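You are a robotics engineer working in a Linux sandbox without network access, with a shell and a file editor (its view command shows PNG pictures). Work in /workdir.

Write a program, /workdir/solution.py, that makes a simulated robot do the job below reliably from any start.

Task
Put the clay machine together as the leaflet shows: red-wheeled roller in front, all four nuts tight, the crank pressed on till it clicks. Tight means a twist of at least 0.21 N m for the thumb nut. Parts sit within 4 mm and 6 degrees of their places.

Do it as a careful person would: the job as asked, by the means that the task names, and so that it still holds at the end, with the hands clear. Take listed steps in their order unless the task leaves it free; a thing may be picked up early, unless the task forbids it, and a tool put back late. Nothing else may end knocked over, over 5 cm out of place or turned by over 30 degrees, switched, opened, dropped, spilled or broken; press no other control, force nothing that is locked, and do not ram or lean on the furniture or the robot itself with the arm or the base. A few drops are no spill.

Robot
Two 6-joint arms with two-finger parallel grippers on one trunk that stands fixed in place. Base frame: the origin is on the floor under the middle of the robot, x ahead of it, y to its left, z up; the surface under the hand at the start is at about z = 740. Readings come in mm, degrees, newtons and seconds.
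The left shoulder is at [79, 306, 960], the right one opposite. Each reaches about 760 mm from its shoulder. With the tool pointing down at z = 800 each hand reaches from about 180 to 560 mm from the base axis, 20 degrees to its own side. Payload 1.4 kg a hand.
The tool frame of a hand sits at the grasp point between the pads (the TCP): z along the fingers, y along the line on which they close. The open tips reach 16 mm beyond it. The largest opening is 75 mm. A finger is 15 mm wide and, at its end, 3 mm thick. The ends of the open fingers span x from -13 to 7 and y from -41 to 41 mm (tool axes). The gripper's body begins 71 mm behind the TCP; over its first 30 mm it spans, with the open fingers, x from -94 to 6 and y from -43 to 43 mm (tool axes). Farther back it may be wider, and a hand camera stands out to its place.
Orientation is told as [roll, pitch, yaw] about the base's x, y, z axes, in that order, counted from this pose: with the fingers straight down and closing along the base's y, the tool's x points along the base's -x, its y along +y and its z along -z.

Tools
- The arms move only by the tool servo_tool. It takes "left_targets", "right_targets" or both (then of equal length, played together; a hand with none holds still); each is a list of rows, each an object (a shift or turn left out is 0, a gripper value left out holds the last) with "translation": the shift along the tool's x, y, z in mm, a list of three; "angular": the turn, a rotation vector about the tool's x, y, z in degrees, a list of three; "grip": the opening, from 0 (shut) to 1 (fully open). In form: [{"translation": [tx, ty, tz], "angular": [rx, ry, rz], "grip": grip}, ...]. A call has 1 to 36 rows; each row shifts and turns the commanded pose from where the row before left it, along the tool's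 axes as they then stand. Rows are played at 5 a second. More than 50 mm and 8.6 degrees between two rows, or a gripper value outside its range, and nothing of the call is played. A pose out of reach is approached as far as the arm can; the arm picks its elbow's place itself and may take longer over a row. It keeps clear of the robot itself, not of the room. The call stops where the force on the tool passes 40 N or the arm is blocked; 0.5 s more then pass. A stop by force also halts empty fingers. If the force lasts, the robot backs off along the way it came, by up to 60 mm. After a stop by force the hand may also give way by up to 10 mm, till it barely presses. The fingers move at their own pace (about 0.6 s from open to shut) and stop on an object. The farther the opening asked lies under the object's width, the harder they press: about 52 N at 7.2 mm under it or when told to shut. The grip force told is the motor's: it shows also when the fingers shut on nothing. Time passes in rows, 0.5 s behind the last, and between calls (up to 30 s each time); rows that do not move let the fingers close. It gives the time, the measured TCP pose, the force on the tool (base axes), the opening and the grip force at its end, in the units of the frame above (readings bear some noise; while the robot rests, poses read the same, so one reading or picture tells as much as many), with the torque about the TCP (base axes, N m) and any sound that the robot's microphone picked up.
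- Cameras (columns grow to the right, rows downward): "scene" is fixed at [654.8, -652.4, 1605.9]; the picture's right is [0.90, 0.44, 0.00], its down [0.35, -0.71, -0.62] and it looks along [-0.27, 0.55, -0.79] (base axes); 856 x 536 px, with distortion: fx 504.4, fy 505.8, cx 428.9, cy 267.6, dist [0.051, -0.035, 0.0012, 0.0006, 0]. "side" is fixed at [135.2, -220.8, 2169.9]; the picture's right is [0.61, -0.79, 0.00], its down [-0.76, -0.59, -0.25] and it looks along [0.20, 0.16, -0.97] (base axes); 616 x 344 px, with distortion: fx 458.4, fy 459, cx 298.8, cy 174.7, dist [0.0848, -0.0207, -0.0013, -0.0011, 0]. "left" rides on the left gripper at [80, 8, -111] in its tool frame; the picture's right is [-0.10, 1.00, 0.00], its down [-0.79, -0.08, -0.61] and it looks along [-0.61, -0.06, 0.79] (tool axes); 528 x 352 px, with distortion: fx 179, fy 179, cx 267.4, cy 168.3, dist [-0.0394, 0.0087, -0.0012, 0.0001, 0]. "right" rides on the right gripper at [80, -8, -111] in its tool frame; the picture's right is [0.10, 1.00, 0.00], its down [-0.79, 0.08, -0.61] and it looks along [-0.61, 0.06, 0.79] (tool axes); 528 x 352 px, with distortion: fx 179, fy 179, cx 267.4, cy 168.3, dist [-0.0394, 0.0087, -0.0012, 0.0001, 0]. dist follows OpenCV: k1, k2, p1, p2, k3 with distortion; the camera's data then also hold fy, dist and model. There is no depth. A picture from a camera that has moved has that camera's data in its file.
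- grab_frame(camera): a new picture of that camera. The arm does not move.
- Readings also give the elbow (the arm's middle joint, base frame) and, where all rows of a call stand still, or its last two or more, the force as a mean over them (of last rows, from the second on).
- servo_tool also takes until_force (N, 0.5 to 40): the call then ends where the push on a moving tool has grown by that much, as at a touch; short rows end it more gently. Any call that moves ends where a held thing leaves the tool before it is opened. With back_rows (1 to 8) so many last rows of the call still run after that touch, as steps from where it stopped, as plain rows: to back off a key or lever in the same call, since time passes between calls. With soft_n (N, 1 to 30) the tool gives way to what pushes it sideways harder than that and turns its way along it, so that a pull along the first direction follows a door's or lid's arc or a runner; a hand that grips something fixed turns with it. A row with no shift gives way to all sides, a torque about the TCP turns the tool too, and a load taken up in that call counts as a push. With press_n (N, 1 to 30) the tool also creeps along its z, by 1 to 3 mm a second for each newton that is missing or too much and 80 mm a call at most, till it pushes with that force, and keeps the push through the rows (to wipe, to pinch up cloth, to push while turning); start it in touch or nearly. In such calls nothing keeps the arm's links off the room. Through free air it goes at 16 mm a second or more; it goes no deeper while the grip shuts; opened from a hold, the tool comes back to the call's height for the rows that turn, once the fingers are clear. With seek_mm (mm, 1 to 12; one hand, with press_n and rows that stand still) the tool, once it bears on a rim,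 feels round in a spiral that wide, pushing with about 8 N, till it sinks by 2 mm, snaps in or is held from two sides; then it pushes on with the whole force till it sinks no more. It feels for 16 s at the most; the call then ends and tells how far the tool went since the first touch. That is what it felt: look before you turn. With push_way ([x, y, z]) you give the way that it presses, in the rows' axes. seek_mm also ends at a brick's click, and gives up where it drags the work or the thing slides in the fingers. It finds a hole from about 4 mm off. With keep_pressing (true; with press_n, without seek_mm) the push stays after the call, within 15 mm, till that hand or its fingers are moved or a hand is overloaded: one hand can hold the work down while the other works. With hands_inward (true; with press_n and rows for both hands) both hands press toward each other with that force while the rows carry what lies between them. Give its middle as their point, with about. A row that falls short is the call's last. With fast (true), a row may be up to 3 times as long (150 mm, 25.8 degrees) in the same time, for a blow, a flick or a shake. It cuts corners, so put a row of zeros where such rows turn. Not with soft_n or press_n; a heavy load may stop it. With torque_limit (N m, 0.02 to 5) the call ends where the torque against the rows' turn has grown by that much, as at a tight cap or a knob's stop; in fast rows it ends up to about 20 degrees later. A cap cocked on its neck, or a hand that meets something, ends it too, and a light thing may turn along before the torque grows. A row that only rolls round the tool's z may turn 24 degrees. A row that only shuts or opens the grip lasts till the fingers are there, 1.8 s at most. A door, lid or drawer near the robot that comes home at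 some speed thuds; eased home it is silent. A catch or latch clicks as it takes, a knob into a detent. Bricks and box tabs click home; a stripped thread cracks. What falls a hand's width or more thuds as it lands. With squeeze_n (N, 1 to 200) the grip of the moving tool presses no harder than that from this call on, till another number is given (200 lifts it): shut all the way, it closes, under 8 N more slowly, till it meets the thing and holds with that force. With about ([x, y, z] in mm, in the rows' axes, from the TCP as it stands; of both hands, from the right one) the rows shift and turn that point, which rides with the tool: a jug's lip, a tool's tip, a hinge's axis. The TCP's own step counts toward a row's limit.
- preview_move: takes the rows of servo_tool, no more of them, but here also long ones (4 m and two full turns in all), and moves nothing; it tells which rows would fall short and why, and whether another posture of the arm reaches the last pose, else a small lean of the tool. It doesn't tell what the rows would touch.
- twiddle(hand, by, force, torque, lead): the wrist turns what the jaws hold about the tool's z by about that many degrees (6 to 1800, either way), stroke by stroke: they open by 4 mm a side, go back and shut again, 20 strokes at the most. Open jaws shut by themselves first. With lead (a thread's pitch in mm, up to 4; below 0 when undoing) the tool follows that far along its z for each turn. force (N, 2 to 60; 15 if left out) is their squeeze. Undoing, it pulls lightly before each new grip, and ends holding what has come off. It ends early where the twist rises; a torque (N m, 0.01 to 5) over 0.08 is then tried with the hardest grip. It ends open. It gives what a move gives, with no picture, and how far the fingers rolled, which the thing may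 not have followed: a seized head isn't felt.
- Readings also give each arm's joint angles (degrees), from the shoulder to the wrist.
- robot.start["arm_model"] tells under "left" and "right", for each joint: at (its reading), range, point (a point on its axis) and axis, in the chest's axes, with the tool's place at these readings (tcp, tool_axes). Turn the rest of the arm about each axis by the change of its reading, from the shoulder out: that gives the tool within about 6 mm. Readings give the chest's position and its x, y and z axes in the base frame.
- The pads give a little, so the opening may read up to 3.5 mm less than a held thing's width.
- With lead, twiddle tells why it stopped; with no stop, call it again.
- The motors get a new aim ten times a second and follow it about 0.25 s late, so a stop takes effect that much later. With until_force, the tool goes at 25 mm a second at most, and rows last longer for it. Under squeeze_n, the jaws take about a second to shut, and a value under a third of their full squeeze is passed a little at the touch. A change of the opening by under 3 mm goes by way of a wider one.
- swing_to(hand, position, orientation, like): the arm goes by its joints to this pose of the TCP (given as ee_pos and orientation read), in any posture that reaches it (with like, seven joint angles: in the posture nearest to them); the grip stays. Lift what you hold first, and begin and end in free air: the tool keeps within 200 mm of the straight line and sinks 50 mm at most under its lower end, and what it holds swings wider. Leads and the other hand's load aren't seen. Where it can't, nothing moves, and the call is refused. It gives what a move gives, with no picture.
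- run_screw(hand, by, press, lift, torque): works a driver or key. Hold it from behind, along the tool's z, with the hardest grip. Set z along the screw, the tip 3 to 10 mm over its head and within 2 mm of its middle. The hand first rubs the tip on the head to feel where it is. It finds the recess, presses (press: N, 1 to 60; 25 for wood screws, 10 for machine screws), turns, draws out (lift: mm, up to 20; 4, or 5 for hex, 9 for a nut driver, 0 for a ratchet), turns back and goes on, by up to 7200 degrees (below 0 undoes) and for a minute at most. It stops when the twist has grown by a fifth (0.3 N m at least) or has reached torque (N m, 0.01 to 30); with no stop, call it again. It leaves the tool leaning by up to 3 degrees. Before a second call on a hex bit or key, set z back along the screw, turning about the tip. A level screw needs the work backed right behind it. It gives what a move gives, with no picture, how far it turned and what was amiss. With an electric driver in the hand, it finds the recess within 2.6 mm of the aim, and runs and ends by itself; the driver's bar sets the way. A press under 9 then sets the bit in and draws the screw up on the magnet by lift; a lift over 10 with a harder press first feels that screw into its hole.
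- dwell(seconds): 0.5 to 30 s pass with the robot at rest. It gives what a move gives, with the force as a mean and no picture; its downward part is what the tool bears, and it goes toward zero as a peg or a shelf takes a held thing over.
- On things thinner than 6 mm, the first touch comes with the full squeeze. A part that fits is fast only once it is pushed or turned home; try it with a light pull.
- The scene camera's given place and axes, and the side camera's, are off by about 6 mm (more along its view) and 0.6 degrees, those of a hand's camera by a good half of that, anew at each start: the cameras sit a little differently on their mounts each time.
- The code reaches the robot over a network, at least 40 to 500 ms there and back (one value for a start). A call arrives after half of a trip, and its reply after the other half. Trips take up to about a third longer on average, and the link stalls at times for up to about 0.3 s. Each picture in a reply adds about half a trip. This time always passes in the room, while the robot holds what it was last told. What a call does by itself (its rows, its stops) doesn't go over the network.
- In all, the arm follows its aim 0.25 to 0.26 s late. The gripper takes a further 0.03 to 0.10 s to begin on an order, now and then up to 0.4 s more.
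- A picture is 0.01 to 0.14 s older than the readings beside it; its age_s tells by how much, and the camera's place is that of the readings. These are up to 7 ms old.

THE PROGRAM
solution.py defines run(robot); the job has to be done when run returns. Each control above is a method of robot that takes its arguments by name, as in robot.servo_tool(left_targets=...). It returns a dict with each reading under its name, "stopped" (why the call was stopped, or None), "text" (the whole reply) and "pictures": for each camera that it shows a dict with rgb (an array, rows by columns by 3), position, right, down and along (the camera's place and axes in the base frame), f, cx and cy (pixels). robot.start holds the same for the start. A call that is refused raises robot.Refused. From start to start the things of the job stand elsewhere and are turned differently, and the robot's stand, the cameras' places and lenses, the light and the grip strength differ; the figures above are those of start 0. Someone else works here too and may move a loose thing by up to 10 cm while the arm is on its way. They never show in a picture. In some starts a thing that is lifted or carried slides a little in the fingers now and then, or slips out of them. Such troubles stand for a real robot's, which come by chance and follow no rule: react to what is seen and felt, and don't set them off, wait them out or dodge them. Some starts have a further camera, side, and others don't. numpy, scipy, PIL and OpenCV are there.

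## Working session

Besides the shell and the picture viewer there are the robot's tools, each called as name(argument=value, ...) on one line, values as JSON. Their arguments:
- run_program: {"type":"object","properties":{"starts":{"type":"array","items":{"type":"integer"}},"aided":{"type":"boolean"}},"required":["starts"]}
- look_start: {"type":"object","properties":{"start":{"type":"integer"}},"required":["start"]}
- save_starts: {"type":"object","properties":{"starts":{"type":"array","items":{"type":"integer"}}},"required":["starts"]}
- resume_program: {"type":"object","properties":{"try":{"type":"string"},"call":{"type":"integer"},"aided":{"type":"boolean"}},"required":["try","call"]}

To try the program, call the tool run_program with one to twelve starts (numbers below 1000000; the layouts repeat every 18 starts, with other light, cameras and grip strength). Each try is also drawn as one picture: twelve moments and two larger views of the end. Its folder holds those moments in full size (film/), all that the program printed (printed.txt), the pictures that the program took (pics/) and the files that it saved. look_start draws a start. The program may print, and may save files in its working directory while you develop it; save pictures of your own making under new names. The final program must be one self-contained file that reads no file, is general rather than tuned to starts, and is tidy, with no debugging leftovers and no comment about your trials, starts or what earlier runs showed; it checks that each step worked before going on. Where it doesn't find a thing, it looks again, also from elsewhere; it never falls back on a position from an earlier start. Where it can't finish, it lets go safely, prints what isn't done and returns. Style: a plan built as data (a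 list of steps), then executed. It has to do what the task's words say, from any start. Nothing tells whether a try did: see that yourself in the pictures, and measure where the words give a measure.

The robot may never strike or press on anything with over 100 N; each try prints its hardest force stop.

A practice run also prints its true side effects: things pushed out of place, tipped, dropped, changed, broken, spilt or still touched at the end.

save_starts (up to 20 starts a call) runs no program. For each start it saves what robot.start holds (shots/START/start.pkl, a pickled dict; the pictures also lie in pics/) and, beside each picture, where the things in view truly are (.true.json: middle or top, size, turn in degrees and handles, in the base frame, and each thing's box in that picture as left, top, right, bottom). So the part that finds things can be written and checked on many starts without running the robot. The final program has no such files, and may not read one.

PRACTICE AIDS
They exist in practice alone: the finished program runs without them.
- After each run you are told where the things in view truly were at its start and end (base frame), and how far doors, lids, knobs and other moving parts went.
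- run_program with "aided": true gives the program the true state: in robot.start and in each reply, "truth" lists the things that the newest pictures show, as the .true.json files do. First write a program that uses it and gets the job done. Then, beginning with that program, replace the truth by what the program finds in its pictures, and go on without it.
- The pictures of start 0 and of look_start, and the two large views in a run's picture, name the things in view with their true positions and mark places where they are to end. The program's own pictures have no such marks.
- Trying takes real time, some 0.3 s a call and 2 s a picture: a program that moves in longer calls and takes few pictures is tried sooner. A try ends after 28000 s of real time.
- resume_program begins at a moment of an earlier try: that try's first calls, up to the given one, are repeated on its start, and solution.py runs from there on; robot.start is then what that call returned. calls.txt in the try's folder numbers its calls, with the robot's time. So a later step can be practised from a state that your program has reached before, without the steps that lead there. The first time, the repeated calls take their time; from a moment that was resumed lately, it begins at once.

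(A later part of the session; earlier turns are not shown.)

```bash
cd /workdir; cat src/60_handling.py src/65_nuts.py src/70_crank.py src/80_plan.py
```

```text
# ---------------------------------------------------------------- taking and setting down

def close_on(hand, thing, grip, way):
    """Comes down around a part and shuts the fingers on it."""
    aim = way.tool
    hand.glide(aim, pace=6, grip=way.opening)
    for _ in range(3):
        miss = hand.tool()[:3, 3] - way.tool[:3, 3]
        hand.robot.note(miss=miss)  # dev
        if np.hypot(*miss[:2]) < 3 and -3 < miss[2] < 1.5:
            break
        aim = shifted(aim, -0.6 * np.clip(miss, -4, 4))
        hand.glide(lifted(aim, 12), aim, pace=5, free=False)
    width = hand.grip(0)
    if not grip.width - 4 < width < grip.width + 3:
        hand.grip(way.opening)
        raise Setback(f"the fingers closed to {width:.0f} mm on the {thing.kind.name}")
    tool, hold = hand.tool(), pose(grip.spot + 5 * EZ, turn(EZ, grip.azimuth))
    lying, across = way.place @ hold, tool[:3, 1]
    along = unit(np.cross(across, EZ))
    squared = np.c_[along, across, np.cross(along, across)] if grip.width < 30 else lying[:3, :3]
    centred = lying[:3, 3] - across * ((lying[:3, 3] - tool[:3, 3]) @ across)
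    hand.grasped = hand.held = inverse(tool) @ pose(centred, squared) @ inverse(hold)
    hand.load, hand.hold, hand.drive.weight = thing, grip, thing.kind.weight


def take(bench, trip):
    """Picks a part up from where it lies."""
    hand, thing, grip = trip.hand, trip.thing, trip.grip

    def way():
        found = way_to_take(hand, thing, grip, bench.others(thing))
        if found.tool is None:
            raise Setback(f"the {thing.kind.name} cannot be taken as planned")
        return found

    bench.robot.tag = "take " + thing.kind.name  # dev
    bench.make_way(hand)
    for move, height, sigma in ((hand.travel, 75, spread([9, 9, 1], [0.5, 0.5, 4])),
                                (hand.glide, 28, spread([2, 2, 0.5], [0.5, 0.5, 1]))):
        chosen = way()
        move(hand.within_reach(lifted(chosen.tool, height)), grip=chosen.opening)
        view = bench.observe(hand)
        if not bench.locate(hand, view, thing, sigma):
            bench.lose(thing)
            bench.take_stock([view])
            raise Setback(f"the {thing.kind.name} is not where it was")
    close_on(hand, thing, grip, way())
    hand.glide(hand.within_reach(lifted(hand.tool(), 45)))


def let_go(hand, place, wider=7.0):
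    """Opens the fingers a little and draws them up clear of the part."""
    thing, hand.load, hand.drive.weight = hand.load, None, 0.0
    thing.place = place
    hand.drive.relax()
    hand.grip(hand.drive.width + wider)
    tool = hand.tool()
    hand.glide(lifted(tool, 25), hand.within_reach(lifted(tool, 70)), pace=8, free=False)


def hover(bench, hand, place):
    """Brings the held part to a place in the air, and makes sure how it is held."""
    hand.travel(hand.within_reach(place @ inverse(hand.held)))
    if not bench.check_load(hand, bench.observe(hand)):
        raise Setback(f"the {hand.load.kind.name} does not sit in the fingers as it should")


def lay_down(bench, hand, spot):
    bench.robot.tag = "lay"  # dev
    hand.travel(hand.within_reach(lifted(spot, 40) @ inverse(hand.held)))
    bench.check_load(hand, bench.observe(hand))
    hand.glide(hand.within_reach(lifted(spot, -3) @ inverse(hand.held)), pace=5, free=False)
    let_go(hand, levelled(hand.load_place(), spot[2, 3]), 16)


# ---------------------------------------------------------------- fitting parts into the machine

def find_way_in(bench, hand, mouth, axes=np.eye(3), catch=1.4):
    """Brings the held part against the mouth of a close fit, touch by touch, until it sinks in.

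    The part goes in against the third of the axes (machine axes); along the first two it must come within catch
    millimetres of the mouth. Each touch on the rim makes the spots around it less likely.
    """
    axes = bench.frame.place[:3, :3] @ axes
    out, shape = axes[:, 2], hand.load.kind.shape
    lever = np.radians(shape.high.max() - 10) if hand.load.kind in (BLOCK, KEEPER, BAR) else 0.0
    spots = lattice(span(6, 0.4), span(6, 0.4))
    sight = axes[:, :2].T @ (mouth @ inverse(hand.held) @ inverse(hand.mount))[:3, 2]
    doubt = np.linalg.inv(0.8 ** 2 * np.eye(2) + 1.3 ** 2 * np.outer(sight, sight))
    chances = (1 + np.einsum("ni,ij,nj->n", spots, doubt, spots) / 4) ** -3
    caught = np.exp(-0.5 * ((spots[:, None] - spots) ** 2).sum(2) / np.hypot(0.6 * catch, 0.5) ** 2)
    drift, twist = np.zeros(2), 0.0
    for touch in range(24):
        wanted = spots[(caught @ chances).argmax()]
        swivel = (0, 0.6, -0.6)[touch % 3] * (touch >= 12)
        aim = pose(mouth[:3, 3] + axes[:, :2] @ (wanted - drift), turn(out, swivel - twist) @ mouth[:3, :3]) @ inverse(hand.held)
        hand.glide(shifted(aim, 9 * out), shifted(aim, -10 * out), pace=4, free=False)
        place = hand.load_place()
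        landed = axes.T @ (place[:3, 3] - mouth[:3, 3])
        askew = np.degrees(rotvec(place[:3, :3] @ mouth[:3, :3].T) @ out) - swivel
        bench.robot.note(touch=(wanted, landed, askew))  # dev
        if -6 < landed[2] < -1.6:
            hand.glide(shifted(aim, -19 * out), pace=4, free=False)
            bench.robot.note(touch=(wanted, axes.T @ (hand.load_place()[:3, 3] - mouth[:3, 3]), askew))  # dev
        if (hand.load_place() - mouth)[:3, 3] @ out < -6:
            return
        fair = 0.85 * np.exp(-(lever * askew / catch) ** 2)
        chances = chances * (1 - fair * np.exp(-(((spots - landed[:2]) ** 2).sum(1) / catch ** 2) ** 2))
        drift += 0.5 * np.clip(landed[:2] - wanted, -3, 3)
        twist += 0.4 * np.clip(askew, -1, 1)
        if touch % 4 == 3:
            hand.glide(shifted(hand.tool(), 14 * out), free=False)
            bench.check_load(hand, bench.observe(hand))
    hand.glide(shifted(hand.tool(), 25 * out), free=False)
    raise Setback(f"the {hand.load.kind.name} does not go in")


def onto_studs(bench, hand, mouth):
    """Starts a part on its studs; gives the mouth's place as it was felt."""
    find_way_in(bench, hand, mouth)
    return shifted(mouth, (hand.load_place() - mouth)[:3, 3] * (1, 1, 0))


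def into_slots(bench, hand, mouth):
    """Starts a roller between the blocks: one end first and against its block, then the other."""
    along, back = bench.frame.place[:3, 1], inverse(hand.held)
    tilts = {end: pose(mouth[:3, 3], turn(bench.frame.place[:3, 0], -5 * end) @ mouth[:3, :3]) @ back for end in (1, -1)}
    end = min(tilts, key=lambda end: hand.strain(lifted(tilts[end], 10)))
    clear = shifted(tilts[end], -2.5 * end * along)
    hand.glide(lifted(clear, 16), clear, pace=4, free=False)
    bench.robot.note(touch=(np.zeros(2), as_six(inverse(mouth) @ hand.load_place())[:3], end))  # dev
    level = shifted(mouth, 3 * end * along)
    hand.glide(shifted(tilts[end], 4 * end * along), lifted(level, -9) @ back, pace=3, free=False)
    bench.robot.note(touch=(np.zeros(2), as_six(inverse(mouth) @ hand.load_place())[:3], end))  # dev
    return mouth


def into_bay(bench, hand, mouth):
    """Starts a part that has room around it; gives the place to aim at so that it arrives in the middle."""
    hand.glide(lifted(mouth, -10) @ inverse(hand.held), pace=8)
    return shifted(mouth, -0.6 * np.clip((hand.load_place() - mouth)[:3, 3], -2, 2) * (1, 1, 0))


def release_height(bench, hand, tool):
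    """How high above a pose the fingers have room to open."""
    points = carry(tool, gripper_points(round(hand.hold.width + 5)))
    return next((h for h in range(0, 22, 2) if clearance(points + h * EZ, bench.others()) > 0.3), 22)


def lower(bench, hand, goal):
    """Slides the held part down to its goal in stages, easing off where it binds; tells what is left."""
    stalls = 0
    while True:
        place = hand.load_place()
        left = place[2, 3] - goal[2, 3]
        if left < 1.5 or stalls == 3:
            return left
        aim = lifted(goal, max(left - 18, -4)) @ inverse(hand.held)
        hand.glide(*([lifted(goal, left + 5) @ inverse(hand.held)] if stalls else []), aim, pace=5, free=False)
        stalls = stalls + 1 if place[2, 3] - hand.load_place()[2, 3] < min(5, left / 2) else 0
        bench.robot.note(seat=(goal[2, 3] - TABLE, as_six(inverse(goal) @ hand.load_place())))  # dev


def set_in(bench, hand, step):
    """Brings the held part down to its seat, lets go of it and sees that it lies right; if not, it starts over."""
    thing, grip = hand.load, hand.hold
    bench.robot.tag = "set " + thing.kind.name  # dev
    for _ in range(3):
        way = step.way(bench, hand, grip)
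        if way.tool is None:
            raise Setback(f"the {thing.kind.name} cannot be set in as planned")
        goal = way.tool @ inverse(grip.tool)
        hover(bench, hand, lifted(goal, step.entry + 20))
        goal = lifted(step.start(bench, hand, lifted(goal, step.entry)), -step.entry)
        lower(bench, hand, lifted(goal, release_height(bench, hand, goal @ inverse(hand.held))))
        rise = hand.load_place()[2, 3] - way.place[2, 3]
        let_go(hand, way.place)
        seen = bench.inspect(hand, thing, rise)
        if seen is None:
            bench.lose(thing)
            raise Setback(f"the {thing.kind.name} is not in the machine")
        if seen[2, 3] - way.place[2, 3] < 5.5 and tilt_of(seen) < 5:
            thing.fitted = True
            return
        place = lifted(way.place, seen[2, 3] - way.place[2, 3])
        again = Way(0, place @ inverse(way.place) @ way.tool, place, grip.width + 10)
        hand.glide(hand.within_reach(lifted(again.tool, 30)), grip=again.opening)
        close_on(hand, thing, grip, again)
        hand.glide(lifted(way.tool, step.entry + 12), free=False)
    raise Setback(f"the {thing.kind.name} does not settle in its place")
# ---------------------------------------------------------------- tightening the nuts

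THREAD_PITCH, THREAD_LENGTH = 1.25, 7.5
TIGHT, AIMED_TWIST = 0.21, 0.3


def around(seat, azimuths, heights, grip):
    """The poses of a hand that holds a nut at these azimuths and heights over its seat."""
    azimuths, heights = np.broadcast_arrays(azimuths, heights)
    return np.array([seat @ flat_pose(0, 0, height, azimuth) for azimuth, height in zip(azimuths, heights)]) @ grip.tool


def best_stroke(bench, nut, seat):
    """The hand and grip that turn a nut best, and the azimuths at which a stroke begins and ends."""
    azimuths, strokes = np.arange(175, -180, -5), []
    for hand, grip in product(bench.hands, grips_of(NUT.holds)):
        tools = around(seat, azimuths, 0, grip)
        fine = np.maximum(hand.strain(tools), hand.strain(lifted(tools, 16))) < 1.3
        points = gripper_points(46)
        for index in np.flatnonzero(fine):
            fine[index] = clearance(carry(tools[index], points[points[:, 2] < -10]), bench.others(nut)) > 5
        edges = np.flatnonzero(np.diff(np.r_[0, fine, 0])).reshape(-1, 2)
        for first, beyond in edges:
            middle, half = azimuths[first:beyond].mean(), min(2.5 * (beyond - first - 1), 85)
            strokes.append((2 * half - 2 * max(grip.pitch - 22, 0) - max(15 - grip.pitch, 0), hand, grip, middle + half, middle - half))
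    if not strokes:
        raise Setback("no hand can turn the nut")
    return max(strokes, key=lambda stroke: stroke[0])[1:]


def arc(start, end):
    """Azimuths, row by row, of a turn that begins and ends gently."""
    steps = np.r_[0.4, np.ones(int(abs(end - start) / 7.4)), 0.6, 0.25]
    return start + (end - start) * np.cumsum(steps) / steps.sum()


def tighten(bench, nut, seat):
    """Turns a nut down its stud stroke by stroke, until two grips in a row meet the twist that is asked for."""
    hand, grip, first, last = best_stroke(bench, nut, seat)
    drive = hand.drive
    bench.robot.tag = "tighten"  # dev
    bench.make_way(hand)
    hand.travel(hand.within_reach(around(seat, [first], 45, grip)[0]), grip=46)
    bench.observe(hand)

    def azimuth():
        return yaw_of(inverse(seat) @ hand.tool() @ inverse(grip.tool))

    turned, drift, stops = 0.0, np.zeros(3), 0
    while turned < 1.6 * 360 * THREAD_LENGTH / THREAD_PITCH and stops < 6:
        height = max(THREAD_LENGTH - THREAD_PITCH * turned / 360, 0)
        if turned:
            back = arc(azimuth(), first)
            heights = height + 10 * np.r_[np.minimum(np.arange(1, len(back) + 1) / 3, 1), 1 - eased(4)]
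            drive.follow(hand.curve(shifted(around(seat, np.r_[back, [first] * 4], heights, grip), -drift)), free=False)
        else:
            hand.glide(around(seat, [first], height, grip)[0], pace=6)
        miss = (hand.tool() - around(seat, [first], height, grip)[0])[:3, 3]
        drift += 0.6 * np.clip(miss, -5, 5)
        bench.robot.note(miss=miss)  # dev
        if np.linalg.norm(miss) > 5:
            turned += 0.1
            stops += 0.5
            continue
        if not grip.width - 4 < hand.grip(0) < grip.width + 3:
            hand.grip(46)
            raise Setback("the fingers do not meet the nut")
        aims, _ = drive.leading(hand.curve(around(seat, arc(first, last), height - 3, grip)), drive.angles)
        drive.send([*aims, aims[-1]], torque_limit=AIMED_TWIST)
        stroke, twist, stopped = first - azimuth(), drive.torque[2], "torque" in str(drive.reply["stopped"])
        turned += max(stroke, 0.1)
        bench.robot.note(stroke=(stroke, turned, twist, drive.reply["stopped"]))  # dev
        if drive.adrift:
            drive.anchor()
        drive.send([drive.resting(drive.angles), drive.resting(drive.angles)], {1: 46})
        if stopped and stops >= 1 and stroke < 30:
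            hand.glide(lifted(hand.tool(), 25), hand.within_reach(lifted(hand.tool(), 70)), free=False)
            return turned, twist
        stops = stops + 1 if stopped else 0
    raise Setback("the nut does not come tight")


def screw_on(bench, hand, step):
    """Starts the held nut on its stud and tightens it."""
    nut, seat = hand.load, bench.frame.place @ pose(step.seat)
    bench.robot.tag = "set nut"  # dev
    way = step.way(bench, hand, hand.hold)
    if way.tool is None:
        raise Setback("the nut cannot be set on as planned")
    hover(bench, hand, lifted(way.place, step.entry + 20))
    lower(bench, hand, lifted(onto_studs(bench, hand, lifted(way.place, step.entry)), THREAD_LENGTH - step.entry))
    let_go(hand, seat, 16)
    nut.fitted = True
    bench.robot.say("   tight", tighten(bench, nut, seat))  # dev
# ---------------------------------------------------------------- pressing the crank on

def way_to_press(hand, grip, seat, others, reach):
    """The best way to bring the crank to its seat from reach mm outside; it may stand at any angle on its shaft."""
    angles = np.arange(-30, 91, 7.5)
    places = np.array([seat @ pose(rotation=turn(EY, angle)) for angle in angles])
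    tools = places @ grip.tool
    outside = shifted(tools, -reach * seat[:3, 1])
    costs = np.maximum(hand.strain(tools), hand.strain(outside)) + (90 - angles) / 200

    def crowded(index):
        points = carry(tools[index], gripper_points(round(grip.width + 8)))
        return crowding(min(clearance(points, others), points[:, 2].min() - TABLE), 8)

    cost, index = cheapest(costs, crowded)
    return Way() if index is None else Way(cost, tools[index], places[index])


def press_on(bench, hand, step):
    """Starts the held crank on the shaft and presses it home, harder and harder until it clicks."""
    crank, drive, out = hand.load, hand.drive, -bench.frame.place[:3, 1]
    bench.robot.tag = "crank"  # dev
    way = step.way(bench, hand, hand.hold)
    if way.tool is None:
        raise Setback("the crank cannot be brought to its shaft as planned")
    hover(bench, hand, shifted(way.place, (step.entry + 18) * out))
    find_way_in(bench, hand, shifted(way.place, step.entry * out), np.c_[EX, EZ, -EY])
    offset = (hand.load_place() - way.place)[:3, 3]
    home = hand.calibration.angles(shifted(way.place, offset - out * (offset @ out)) @ inverse(hand.held))
    lead = drive.leading([home], hand.calibration.angles(shifted(hand.tool(), 10 * out)))[0][0]
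    for force in range(0, 33, 4):
        drive.send(np.linspace(drive.aim, lead + drive.yielding(home, -force * out), 5)[[1, 2, 3, 4, 4]])
        bench.robot.say("   press", force, six(inverse(way.place) @ hand.load_place()), drive.force, drive.width, drive.heard, drive.reply["stopped"], [(t["centre"], t["yaw"], t["tilt"]) for t in drive.reply.get("truth", []) if t["name"] in ("crank", "drive roller")])  # dev
        if "click" in drive.heard or drive.reply["stopped"]:
            break
    clicked = "click" in drive.heard
    drive.send(np.linspace(drive.aim, drive.resting(drive.angles), 6)[1:])
    let_go(hand, way.place, 10)
    crank.fitted = True
# ---------------------------------------------------------------- the plan

@dataclass
class Step:
    name: str
    kind: Kind
    seat: tuple                   # its place in the machine's axes
    entry: float                  # how far from its seat it meets the machine
    fit: object = set_in
    start: object = onto_studs

    def way(self, bench, hand, grip):
        seat = bench.frame.place @ pose(self.seat)
        others = [thing for thing in bench.others() if thing.fitted or thing.kind is not self.kind]
        if self.fit is press_on:
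            return way_to_press(hand, grip, seat, others, self.entry + 12)
        return way_to_set(hand, self.kind, grip, seat, others, self.entry + 12)


PLAN = [
    Step("crumb pan", PAN, (0, 0, 8.5), 40, start=into_bay),
    Step("left bearing block", BLOCK, (0, STUD_Y, 60), 67),
    Step("right bearing block", BLOCK, (0, -STUD_Y, 60), 67),
    Step("red-wheeled roller", DRIVE_ROLLER, (-13.5, 0, 72), 27, start=into_slots),
    Step("blue-wheeled roller", IDLE_ROLLER, (13.5, 0, 72), 27, start=into_slots),
    Step("drive cover", COVER, (0, 103.5, 8), 80, start=into_bay),
    Step("left roller keeper", KEEPER, (0, STUD_Y, 88), 39),
    Step("right roller keeper", KEEPER, (0, -STUD_Y, 88), 39),
    Step("rear tie bar", BAR, (STUD_X, 0, 99.5), 27.5),
    Step("front tie bar", BAR, (-STUD_X, 0, 99.5), 27.5),
    Step("rear left nut", NUT, (STUD_X, STUD_Y, 111.5), 15.5, screw_on),
    Step("front left nut", NUT, (-STUD_X, STUD_Y, 111.5), 15.5, screw_on),
    Step("rear right nut", NUT, (STUD_X, -STUD_Y, 111.5), 15.5, screw_on),
    Step("front right nut", NUT, (-STUD_X, -STUD_Y, 111.5), 15.5, screw_on),
    Step("crank", CRANK, (-13.5, -94, 72), 15, press_on),
]


def choose_trip(bench, step):
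    """The best first trip among all loose parts of the step's kind."""
    kind, seat = step.kind, bench.frame.place @ pose(step.seat)
    loose = [thing for thing in bench.things if thing.kind is kind and not thing.fitted]
    if not loose:
        raise Setback(f"no {kind.name} is to be seen")
    setting = cache(lambda hand, grip: step.way(bench, hand, grip).cost)
    for holds in (kind.holds, kind.holds + kind.makeshifts):
        trip = min((plan_carry(bench.hands, thing, holds, bench.others(thing), setting, bench.ground) for thing in loose),
                   key=lambda trip: trip.cost + trip.thing.distance(seat) / 1000)
        if trip.cost < 7:
            break
    if trip.cost == np.inf:
        raise Setback(f"no hand can bring the {kind.name} to its place")
    return trip


def free_hands(bench):
    """Lays back what a hand still holds, and notes what it has lost."""
    for hand in bench.hands:
        if hand.load is not None and hand.grip(0) < hand.hold.width - 4:
            bench.things.remove(hand.load)
            hand.load, hand.drive.weight = None, 0.0
        if hand.load is not None:
            lay_down(bench, hand, hand.load.place)


def carry_out(bench, step):
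    """Does one step of the plan, trying again after each setback; tells whether it is done."""
    for _ in range(8):
        try:
            free_hands(bench)
            bench.search(step.kind)
            trip = choose_trip(bench, step)
            bench.robot.say(step.name, trip.hand.side, "cost %.1f" % trip.cost, "az", trip.grip.azimuth, "pitch", trip.grip.pitch, trip.grip.spot, None if trip.spot is None else six(trip.spot))  # dev
            take(bench, trip)
            if trip.spot is None:
                step.fit(bench, trip.hand, step)
                return True
            lay_down(bench, trip.hand, trip.spot)
        except (Setback, bench.robot.Refused) as setback:
            print(f"{step.name}: {str(setback)[:90]}")
            bench.robot.say("SETBACK", step.name, setback)  # dev
    return False
```

```bash
cd /workdir; cat dev/x8.py dev/harness.py dev/mk.sh dev/lg.py dev/env.py dev/ed.py dev/truth.py
```

```text
def run(robot):
    b=Bench(robot); b.get_ready(); robot.say('missing',[k.name for k in b.missing()])
    for i,step in enumerate(PLAN):
        robot.checkpoint(str(i),(b,i))
        if not carry_out(b,step): break
    robot.checkpoint('end',(b,i)); b.make_way(); b.overview()

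# ---- dev harness
import pickle, time, traceback, io, base64, zlib
_G = globals()
class _P(pickle.Pickler):
    def persistent_id(s, o):
        if isinstance(o, Recorder): return ('robot',)
        if isinstance(o, Kind): return ('name', next(k for k, v in _G.items() if v is o))
        if isinstance(o, type) and _G.get(o.__name__) is o and o.__module__ == Kind.__module__: return ('name', o.__name__)
class Recorder:
    def __init__(s, robot):
        s.robot, s.start, s.Refused, s.log, s.tag, s.base = robot, robot.start, robot.Refused, [], '', 0
    def __getattr__(s, name):
        if name.startswith('__'): raise AttributeError(name)
        def call(**kw):
            rep = getattr(s.robot, name)(**kw)
            s.log.append(dict(rep, call=name, args=kw, tag=s.tag, n=s.base + len(s.log) + 1))
            return rep
        return call
    def note(s, **kw):
        if s.log: s.log[-1].update(kw)
    def say(s, *a):
        with open('said.txt', 'a') as f: print('[%d]' % (s.base + len(s.log)), *a, file=f)
    def save(s): pickle.dump((s.start, s.log), open('log.pkl', 'wb'))
    def checkpoint(s, name, state):
        f = io.BytesIO(); n = s.base + len(s.log); _P(f).dump((n, state)); open('ck_%s.pkl' % name, 'wb').write(f.getvalue()); s.say('checkpoint', name, 'call', n)
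    def restore(s, data=None):
        class U(pickle.Unpickler):
            def persistent_load(u, p): return s if p[0] == 'robot' else _G[p[1]]
        s.base, state = U(io.BytesIO(data or zlib.decompress(base64.b64decode(CHECKPOINT)))).load(); return state
np.set_printoptions(precision=2, suppress=True, linewidth=200)
def six(a): return as_six(a) * [1, 1, 1, 57.3, 57.3, 57.3]
if 'run' in _G:
    _run = run
    def run(robot):
        rec = Recorder(robot)
        try: _run(rec)
        finally: rec.save()
#!/bin/bash
# [CK=path/ck_x.pkl] mk.sh [extra files]: dev build
cd /workdir; (for f in src/*.py; do cat $f; echo; echo; done; cat dev/truth.py "$@" dev/harness.py
[ -n "$CK" ] && python -c "import base64,zlib;print('CHECKPOINT=%r'%base64.b64encode(zlib.compress(open('$CK','rb').read())))") > solution.py; python -c "import ast;ast.parse(open('solution.py').read())"
exec(open('/workdir/dev/env.py').read()); exec(open('/workdir/dev/truth.py').read()); exec(open('/workdir/dev/harness.py').read())
def load(n=None):
    d=sorted(glob.glob('/workdir/runs/%s*'%(n or '')))[-1]; st,L=pickle.load(open(d+'/log.pkl','rb')); return d,st,L
def brief(L,a=0,b=None):
    for r in L[a:b]:
        if r['call']=='grab_frame': print(r['n'],r['tag'],'pic',r['args']['camera'],np.round(r.get('frame',0),2),r.get('part',(0,0,0))[:3],r.get('load',(0,0,0))[:3]); continue
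        h='left' if 'left_targets' in r['args'] or r['args'].get('hand')=='left' else 'right'
        print(r['n'],r['tag'],h[0],len(r['args'].get(h+'_targets',[])),'t%.1f'%r['time_s'],r[h+'_ee_pos'],np.array(r[h+'_joint angles'])[JOINTS],r[h+'_width'],r[h+'_contact_force'],r['stopped'] or '')
def view_of(r):
    v=View(next(iter(r['pictures'].values())))
    if 'camera' in r: v.camera=r['camera']
    return v
def show(L,idx,F,extra=(),box=None,k=3,cols=2,out='v/a.png',size=None,gain=1.2):
    ims=[]
    for i in idx:
        r=next(x for x in L if x['n']==i); v=view_of(r); items=[]
        if 'load' in r: items.append((KINDS[r['load'][0]].shape,r['mount']@r['load'][3]))
        if 'part' in r: items.append((KINDS[r['part'][0]].shape,inverse(v.camera)@r['part'][3]))
        if F is not None: items.append((FRAME.shape,inverse(v.camera)@F))
        items+=[(s,inverse(v.camera)@T) for s,T in extra]
        ims.append(overlay(v,items,box=box,k=k,size=size,gain=gain))
    sheet(ims,cols,out)
class Rb: start=None; Refused=None
def bench_of(d):
    f=sorted(glob.glob(d+'/ck_*.pkl'),key=os.path.getmtime)[-1]; return Recorder(Rb).restore(open(f,'rb').read())[0]
def true_frame(st,L):
    """true frame pose from fitted blocks / truth list"""
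    for r in L[::-1]:
        B=[t for t in r.get('truth',[]) if t['name']=='bearing block' and abs(t['centre'][2]-814)<1]
        if len(B)==2:
            a,b=sorted([np.array(t['centre']) for t in B],key=lambda c:c[1]); v=b-a
            return flat_pose(*((a+b)/2)[:2],TABLE,np.degrees(np.arctan2(v[1],v[0]))-90)
def centre(k): return (k.shape.low+k.shape.high)/2
import sys,glob,pickle,json,os,time
sys.path.insert(0,'/workdir/dev')
for _f in sorted(glob.glob('/workdir/src/*.py')): exec(compile(open(_f).read(),_f,'exec'))
from show import pics,sheet
from zoom import zoom
np.set_printoptions(precision=2,suppress=True,linewidth=200)
def overlay(v,items,box=None,k=3,gain=1.2,size=None):
    pts=[];cols=[(255,0,255),(255,255,0),(0,255,0),(0,255,255),(255,80,0)]
    for i,(s,T) in enumerate(items):
        P,_=v.visible_edges(s,T,[o for j,o in enumerate(items) if j!=i]); 
        if len(P): pts.append((v.project(carry(T,P)),cols[i%5]))
    if box is None:
        A=np.vstack([p for p,_ in pts]) if pts else np.array([[264,100.]]); c=(A.min(0)+A.max(0))/2; w,h=size or (np.ptp(A,axis=0)+30).astype(int)
        x0=int(np.clip(c[0]-w/2,0,v.size[0]-w));y0=int(np.clip(c[1]-h/2,0,v.size[1]-h)); box=(x0,y0,x0+w,y0+h)
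    return zoom(v.rgb,box,k,pts,grid=False,gain=gain)
def bundle(build,p,free,views,places,sig,widths=(2,1.5,1,1,.7,.7),verbose=True):
    p=dict(p); places=list(places); n=len(free); G=list(places)
    for w in widths:
        s=build(p); alt=[]
        for k in free:
            a=build({**p,k:p[k]+1e-6}); a.points=np.array([x[0] for x in a.samples])[s.kept]; a.tangents=s.tangents; alt.append(a)
        data=[]
        for v,T in zip(views,places):
            eye=inverse(T)[:3,3]; P,D=s.contours(eye); keep=v.shows(carry(T,P))&~s.hides(eye,P)
            J,o,st=match_edges(v,P[keep],D[keep],T,np.ceil(2*w+1))
            Js=np.stack([((a.contours(eye)[0]-P)[keep]*J[:,:3]).sum(1)*1e6 for a in alt],1); data.append((Js,J,o,st))
        x=np.zeros(n+6*len(views))
        for it in range(6):
            H=np.diag(np.r_[np.ones(n)*.05,np.tile(1/sig**2,len(views))]); b=-H@np.r_[np.zeros(n),np.concatenate([as_six(inverse(g)@T) for g,T in zip(G,places)])]; sc=[]
            for i,(Js,J,o,st) in enumerate(data):
                ix=np.r_[np.arange(n),n+6*i+np.arange(6)]; A=np.c_[Js,J]; f,wt=best_peaks(o,st,A@x[ix],w)
                H[np.ix_(ix,ix)]+=(A.T*wt)@A; b[ix]+=A.T@(wt*f); sc.append(wt.mean())
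            x=np.linalg.solve(H,b)
        for k,d in zip(free,x): p[k]+=d
        places=[T@nudge(x[n+6*i:n+6*i+6]) for i,T in enumerate(places)]
    if verbose: print({k:(round(float(p[k]),2),round(float(e),2)) for k,e in zip(free,np.sqrt(np.diag(np.linalg.inv(H))))},np.array(sc))
    return p,places
def edit(p,*pairs):
    p='/workdir/'+p; s=open(p).read()
    for a,b in pairs:
        if isinstance(a,tuple):
            i=s.index(a[0]); a=s[i:s.index(a[1],i) if a[1] else None]
        assert s.count(a)==1,(p,a,s.count(a)); s=s.replace(a,b)
    open(p,'w').write(s)
KINDS={k.name:k for k in (PAN,BLOCK,DRIVE_ROLLER,IDLE_ROLLER,COVER,KEEPER,BAR,NUT,CRANK)}
def true_things(truth):
    out=[]
    for t in truth:
        k=KINDS.get(t['name'])
        if k is None: continue
        yaw=t['yaw']+{'crumb pan':90,'bearing block':90,'roller keeper':90,'tie bar':90,'drive cover':90}.get(k.name,0)
        off={'drive roller':(0,3,0),'idle roller':(0,-7.5,0),'crank':(-24.5,29,0)}.get(k.name,(0,0,0))
        out.append(Thing(k,flat_pose(*t['centre'][:2],TABLE+k.rest,yaw)@pose(off)))
    return out
GOALS=[(PAN,(0,0,7),55),(BLOCK,(0,75,58),70),(BLOCK,(0,-75,58),70),(DRIVE_ROLLER,(-13.5,0,69),40),(IDLE_ROLLER,(13.5,0,69),40),(COVER,(0,103.5,7),80),
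 (KEEPER,(0,75,86),42),(KEEPER,(0,-75,86),42),(BAR,(37,0,97),30),(BAR,(-37,0,97),30)]+[(NUT,(x,y,109),18) for x in(37,-37) for y in(75,-75)]
```

```bash
cd /workdir; for s in 16 17; do echo == $s; cat runs/027_start$s/said.txt | cut -c1-330; cat runs/027_start$s/printed.txt; done; cat runs/027_start0/printed.txt; ls runs/027_start0/pics | wc -l
```

```text
== 16
[25] missing []
[25] checkpoint 0 call 25
[25] crumb pan left cost 1.2 az -90 pitch 30.0 [0. 0. 5.] None
[48] checkpoint 1 call 48
[48] left bearing block left cost 0.0 az 0 pitch 22.5 [0. 0. 4.] None
[66] checkpoint 2 call 66
[66] right bearing block left cost 1.5 az 180 pitch 45.0 [0. 0. 4.] None
[86] checkpoint 3 call 86
[86] red-wheeled roller right cost 0.1 az 90 pitch 22.5 [ 0.  0. -8.] None
[106] checkpoint 4 call 106
[106] blue-wheeled roller right cost 0.3 az 90 pitch 30.0 [ 0.  0. -7.] None
[122] checkpoint 5 call 122
[122] drive cover left cost 0.8 az -90 pitch 37.5 [ 0.  2. 88.] None
[143] checkpoint 6 call 143
[143] left roller keeper left cost 3.5 az 0 pitch 22.5 [ 0.  0. -1.] None
[162] checkpoint 7 call 162
[162] right roller keeper left cost 5.4 az 0 pitch 45.0 [ 0.  0. -1.] None
[185] checkpoint 8 call 185
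[185] rear tie bar right cost 1.3 az -90 pitch 37.5 [0.  0.  1.5] None
[202] checkpoint 9 call 202
[202] front tie bar right cost 0.0 az -90 pitch 22.5 [0.  0.  1.5] None
[221] checkpoint 10 call 221
[221] rear left nut left cost 0.2 az 0 pitch 30.0 [0. 0. 3.] None
[333]    tight (np.float64(2168.9782501202712), np.float64(-0.19))
[333] checkpoint 11 call 333
[333] front left nut left cost 0.0 az 0 pitch 22.5 [0. 0. 3.] None
[406]    tight (np.float64(2170.7058742453605), np.float64(-0.23))
[406] checkpoint 12 call 406
[406] rear right nut right cost 0.5 az 0 pitch 30.0 [0. 0. 3.] None
[497]    tight (np.float64(2153.9633433218696), np.float64(-0.25))
[497] checkpoint 13 call 497
[497] front right nut left cost 0.3 az 0 pitch 30.0 [0. 0. 3.] None
[577]    tight (np.float64(2183.894527605532), np.float64(-0.68))
[577] checkpoint 14 call 577
[577] crank right cost 2.0 az 0 pitch 22.5 [ 25. -23.  -6.] None
[604]    press 0 [-0.69 -4.92  0.69 -0.86  0.24  2.72] [-10.2  -5.5  -2. ] 4.2  None [([496.0, -13.0, 812.0], -1.0, 90), ([523.0, -138.0, 813.0], 3.0, 89)]
[605]    press 4 [-1.91  3.11  1.38 -0.23  0.33  2.83] [-6.4 -5.6 -3. ] 4.2  None [([496.0, -13.0, 812.0], -2.0, 90), ([522.0, -132.0, 813.0], 2.0, 89)]
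[606]    press 8 [-1.2   7.78  1.72  0.22 -0.    2.59] [-2.1 -7.9 -2.3] 4.3 snap None [([496.0, -13.0, 812.0], -1.0, 90), ([522.0, -130.0, 813.0], 2.0, 90)]
[607]    press 12 [-0.97  9.77  1.85  0.47 -0.16  2.72] [ -1.5 -11.2  -2.3] 4.3  None [([496.0, -13.0, 812.0], -1.0, 90), ([522.0, -130.0, 813.0], 2.0, 90)]
[608]    press 16 [-0.93 11.88  2.16  0.62 -0.28  2.81] [ -3.  -15.3  -3.4] 4.3  None [([496.0, -13.0, 812.0], -1.0, 90), ([523.0, -130.0, 813.0], 2.0, 90)]
[609]    press 20 [-1.68  6.79  1.29  0.01  0.15  2.22] [-0.3 -1.3 -1.6] 4.3  stopped in row 5 (right hand): the arm was blocked; the commanded pose is now the measured one [([496.0, -13.0, 812.0], -1.0, 90), ([522.0, -130.0, 813.0], 1.0, 90)]
[613] checkpoint end call 613
== 17
[25] missing []
[25] checkpoint 0 call 25
[25] crumb pan right cost 0.7 az -90 pitch 30.0 [0. 0. 5.] None
[42] checkpoint 1 call 42
[42] left bearing block left cost 0.7 az 0 pitch 37.5 [0. 0. 4.] None
[64] checkpoint 2 call 64
[64] right bearing block right cost 0.8 az 0 pitch 30.0 [0. 0. 4.] None
[90] checkpoint 3 call 90
[90] red-wheeled roller right cost 0.5 az 90 pitch 30.0 [ 0.  0. -8.] None
[107] checkpoint 4 call 107
[107] blue-wheeled roller right cost 1.5 az 90 pitch 37.5 [ 0.  0. -7.] None
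[123] checkpoint 5 call 123
[123] drive cover left cost 1.0 az 0 pitch 37.5 [ 0.  2. 88.] None
[131] SETBACK drive cover the fingers closed to 32 mm on the drive cover
[131] drive cover left cost 1.0 az 0 pitch 37.5 [ 0.  2. 88.] None
[151] checkpoint 6 call 151
[151] left roller keeper left cost 0.7 az 0 pitch 37.5 [ 0.  0. -1.] None
[170] checkpoint 7 call 170
[170] right roller keeper left cost 4.2 az 180 pitch 37.5 [ 0.  0. -1.] [ 462.2    82.15  752.     -0.     -0.   -120.01]
[185] right roller keeper right cost 0.0 az 0 pitch 22.5 [ 0.  0. -1.] None
[238] checkpoint 8 call 238
[238] rear tie bar right cost 5.0 az -90 pitch 45.0 [0.  0.  1.5] None
[258] checkpoint 9 call 258
[258] front tie bar right cost 0.3 az -90 pitch 30.0 [0.  0.  1.5] None
[275] checkpoint 10 call 275
[275] rear left nut left cost 1.4 az 0 pitch 45.0 [0. 0. 3.] None
[417]    tight (np.float64(2179.280408680603), np.float64(-0.44))
[417] checkpoint 11 call 417
[417] front left nut left cost 0.2 az 0 pitch 30.0 [0. 0. 3.] None
[536]    tight (np.float64(2127.3585778712727), np.float64(-0.33))
[536] checkpoint 12 call 536
[536] rear right nut right cost 1.4 az 0 pitch 37.5 [0. 0. 3.] None
[656]    tight (np.float64(2153.5554736364215), np.float64(-0.39))
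[656] checkpoint 13 call 656
[656] front right nut left cost 1.5 az 0 pitch 45.0 [0. 0. 3.] None
[766]    tight (np.float64(2159.621419220911), np.float64(-0.47))
[766] checkpoint 14 call 766
[766] crank right cost 2.5 az 0 pitch 30.0 [ 25. -23.  -6.] None
[782]    press 0 [-0.12 -4.09  0.28 -1.13 -0.12  0.86] [-9.9 -3.5 -0.4] 4.5  None [([547.0, -63.0, 812.0], -2.0, 90), ([571.0, -189.0, 810.0], 1.0, 89)]
[783]    press 4 [ 0.14  5.35  0.5  -0.31 -0.28  0.62] [-11.   -6.7  -2. ] 4.5 snap None [([547.0, -64.0, 812.0], -2.0, 90), ([571.0, -181.0, 810.0], 0.0, 90)]
[784]    press 8 [-0.05  7.56  1.04 -0.05 -0.29  0.67] [-6.6 -8.5 -1.8] 4.5  None [([547.0, -64.0, 812.0], -1.0, 90), ([572.0, -182.0, 810.0], 0.0, 90)]
[785]    press 12 [-0.41  9.49  1.13  0.11 -0.3   0.87] [ -2.  -12.2  -1.4] 4.5  None [([547.0, -63.0, 812.0], -1.0, 90), ([572.0, -182.0, 810.0], 0.0, 90)]
[786]    press 16 [-0.47 11.35  1.35  0.28 -0.31  0.97] [  2.7 -13.7   0.1] 4.5  None [([547.0, -63.0, 812.0], -1.0, 90), ([572.0, -181.0, 810.0], 0.0, 90)]
[787]    press 20 [-0.92 13.19  1.4   0.52 -0.32  1.23] [  2.9 -17.7  -0.1] 4.5  None [([547.0, -63.0, 812.0], -1.0, 90), ([571.0, -181.0, 809.0], 0.0, 90)]
[788]    press 24 [ 0.02  6.22  0.65 -0.19 -0.19  0.42] [ 1.8 -1.7 -1. ] 4.5  stopped in row 5 (right hand): the arm was blocked; the commanded pose is now the measured one [([546.0, -64.0, 812.0], -1.0, 90), ([571.0, -182.0, 809.0], 0.0, 90)]
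[792] checkpoint end call 792
drive cover: the fingers closed to 32 mm on the drive cover
32
```

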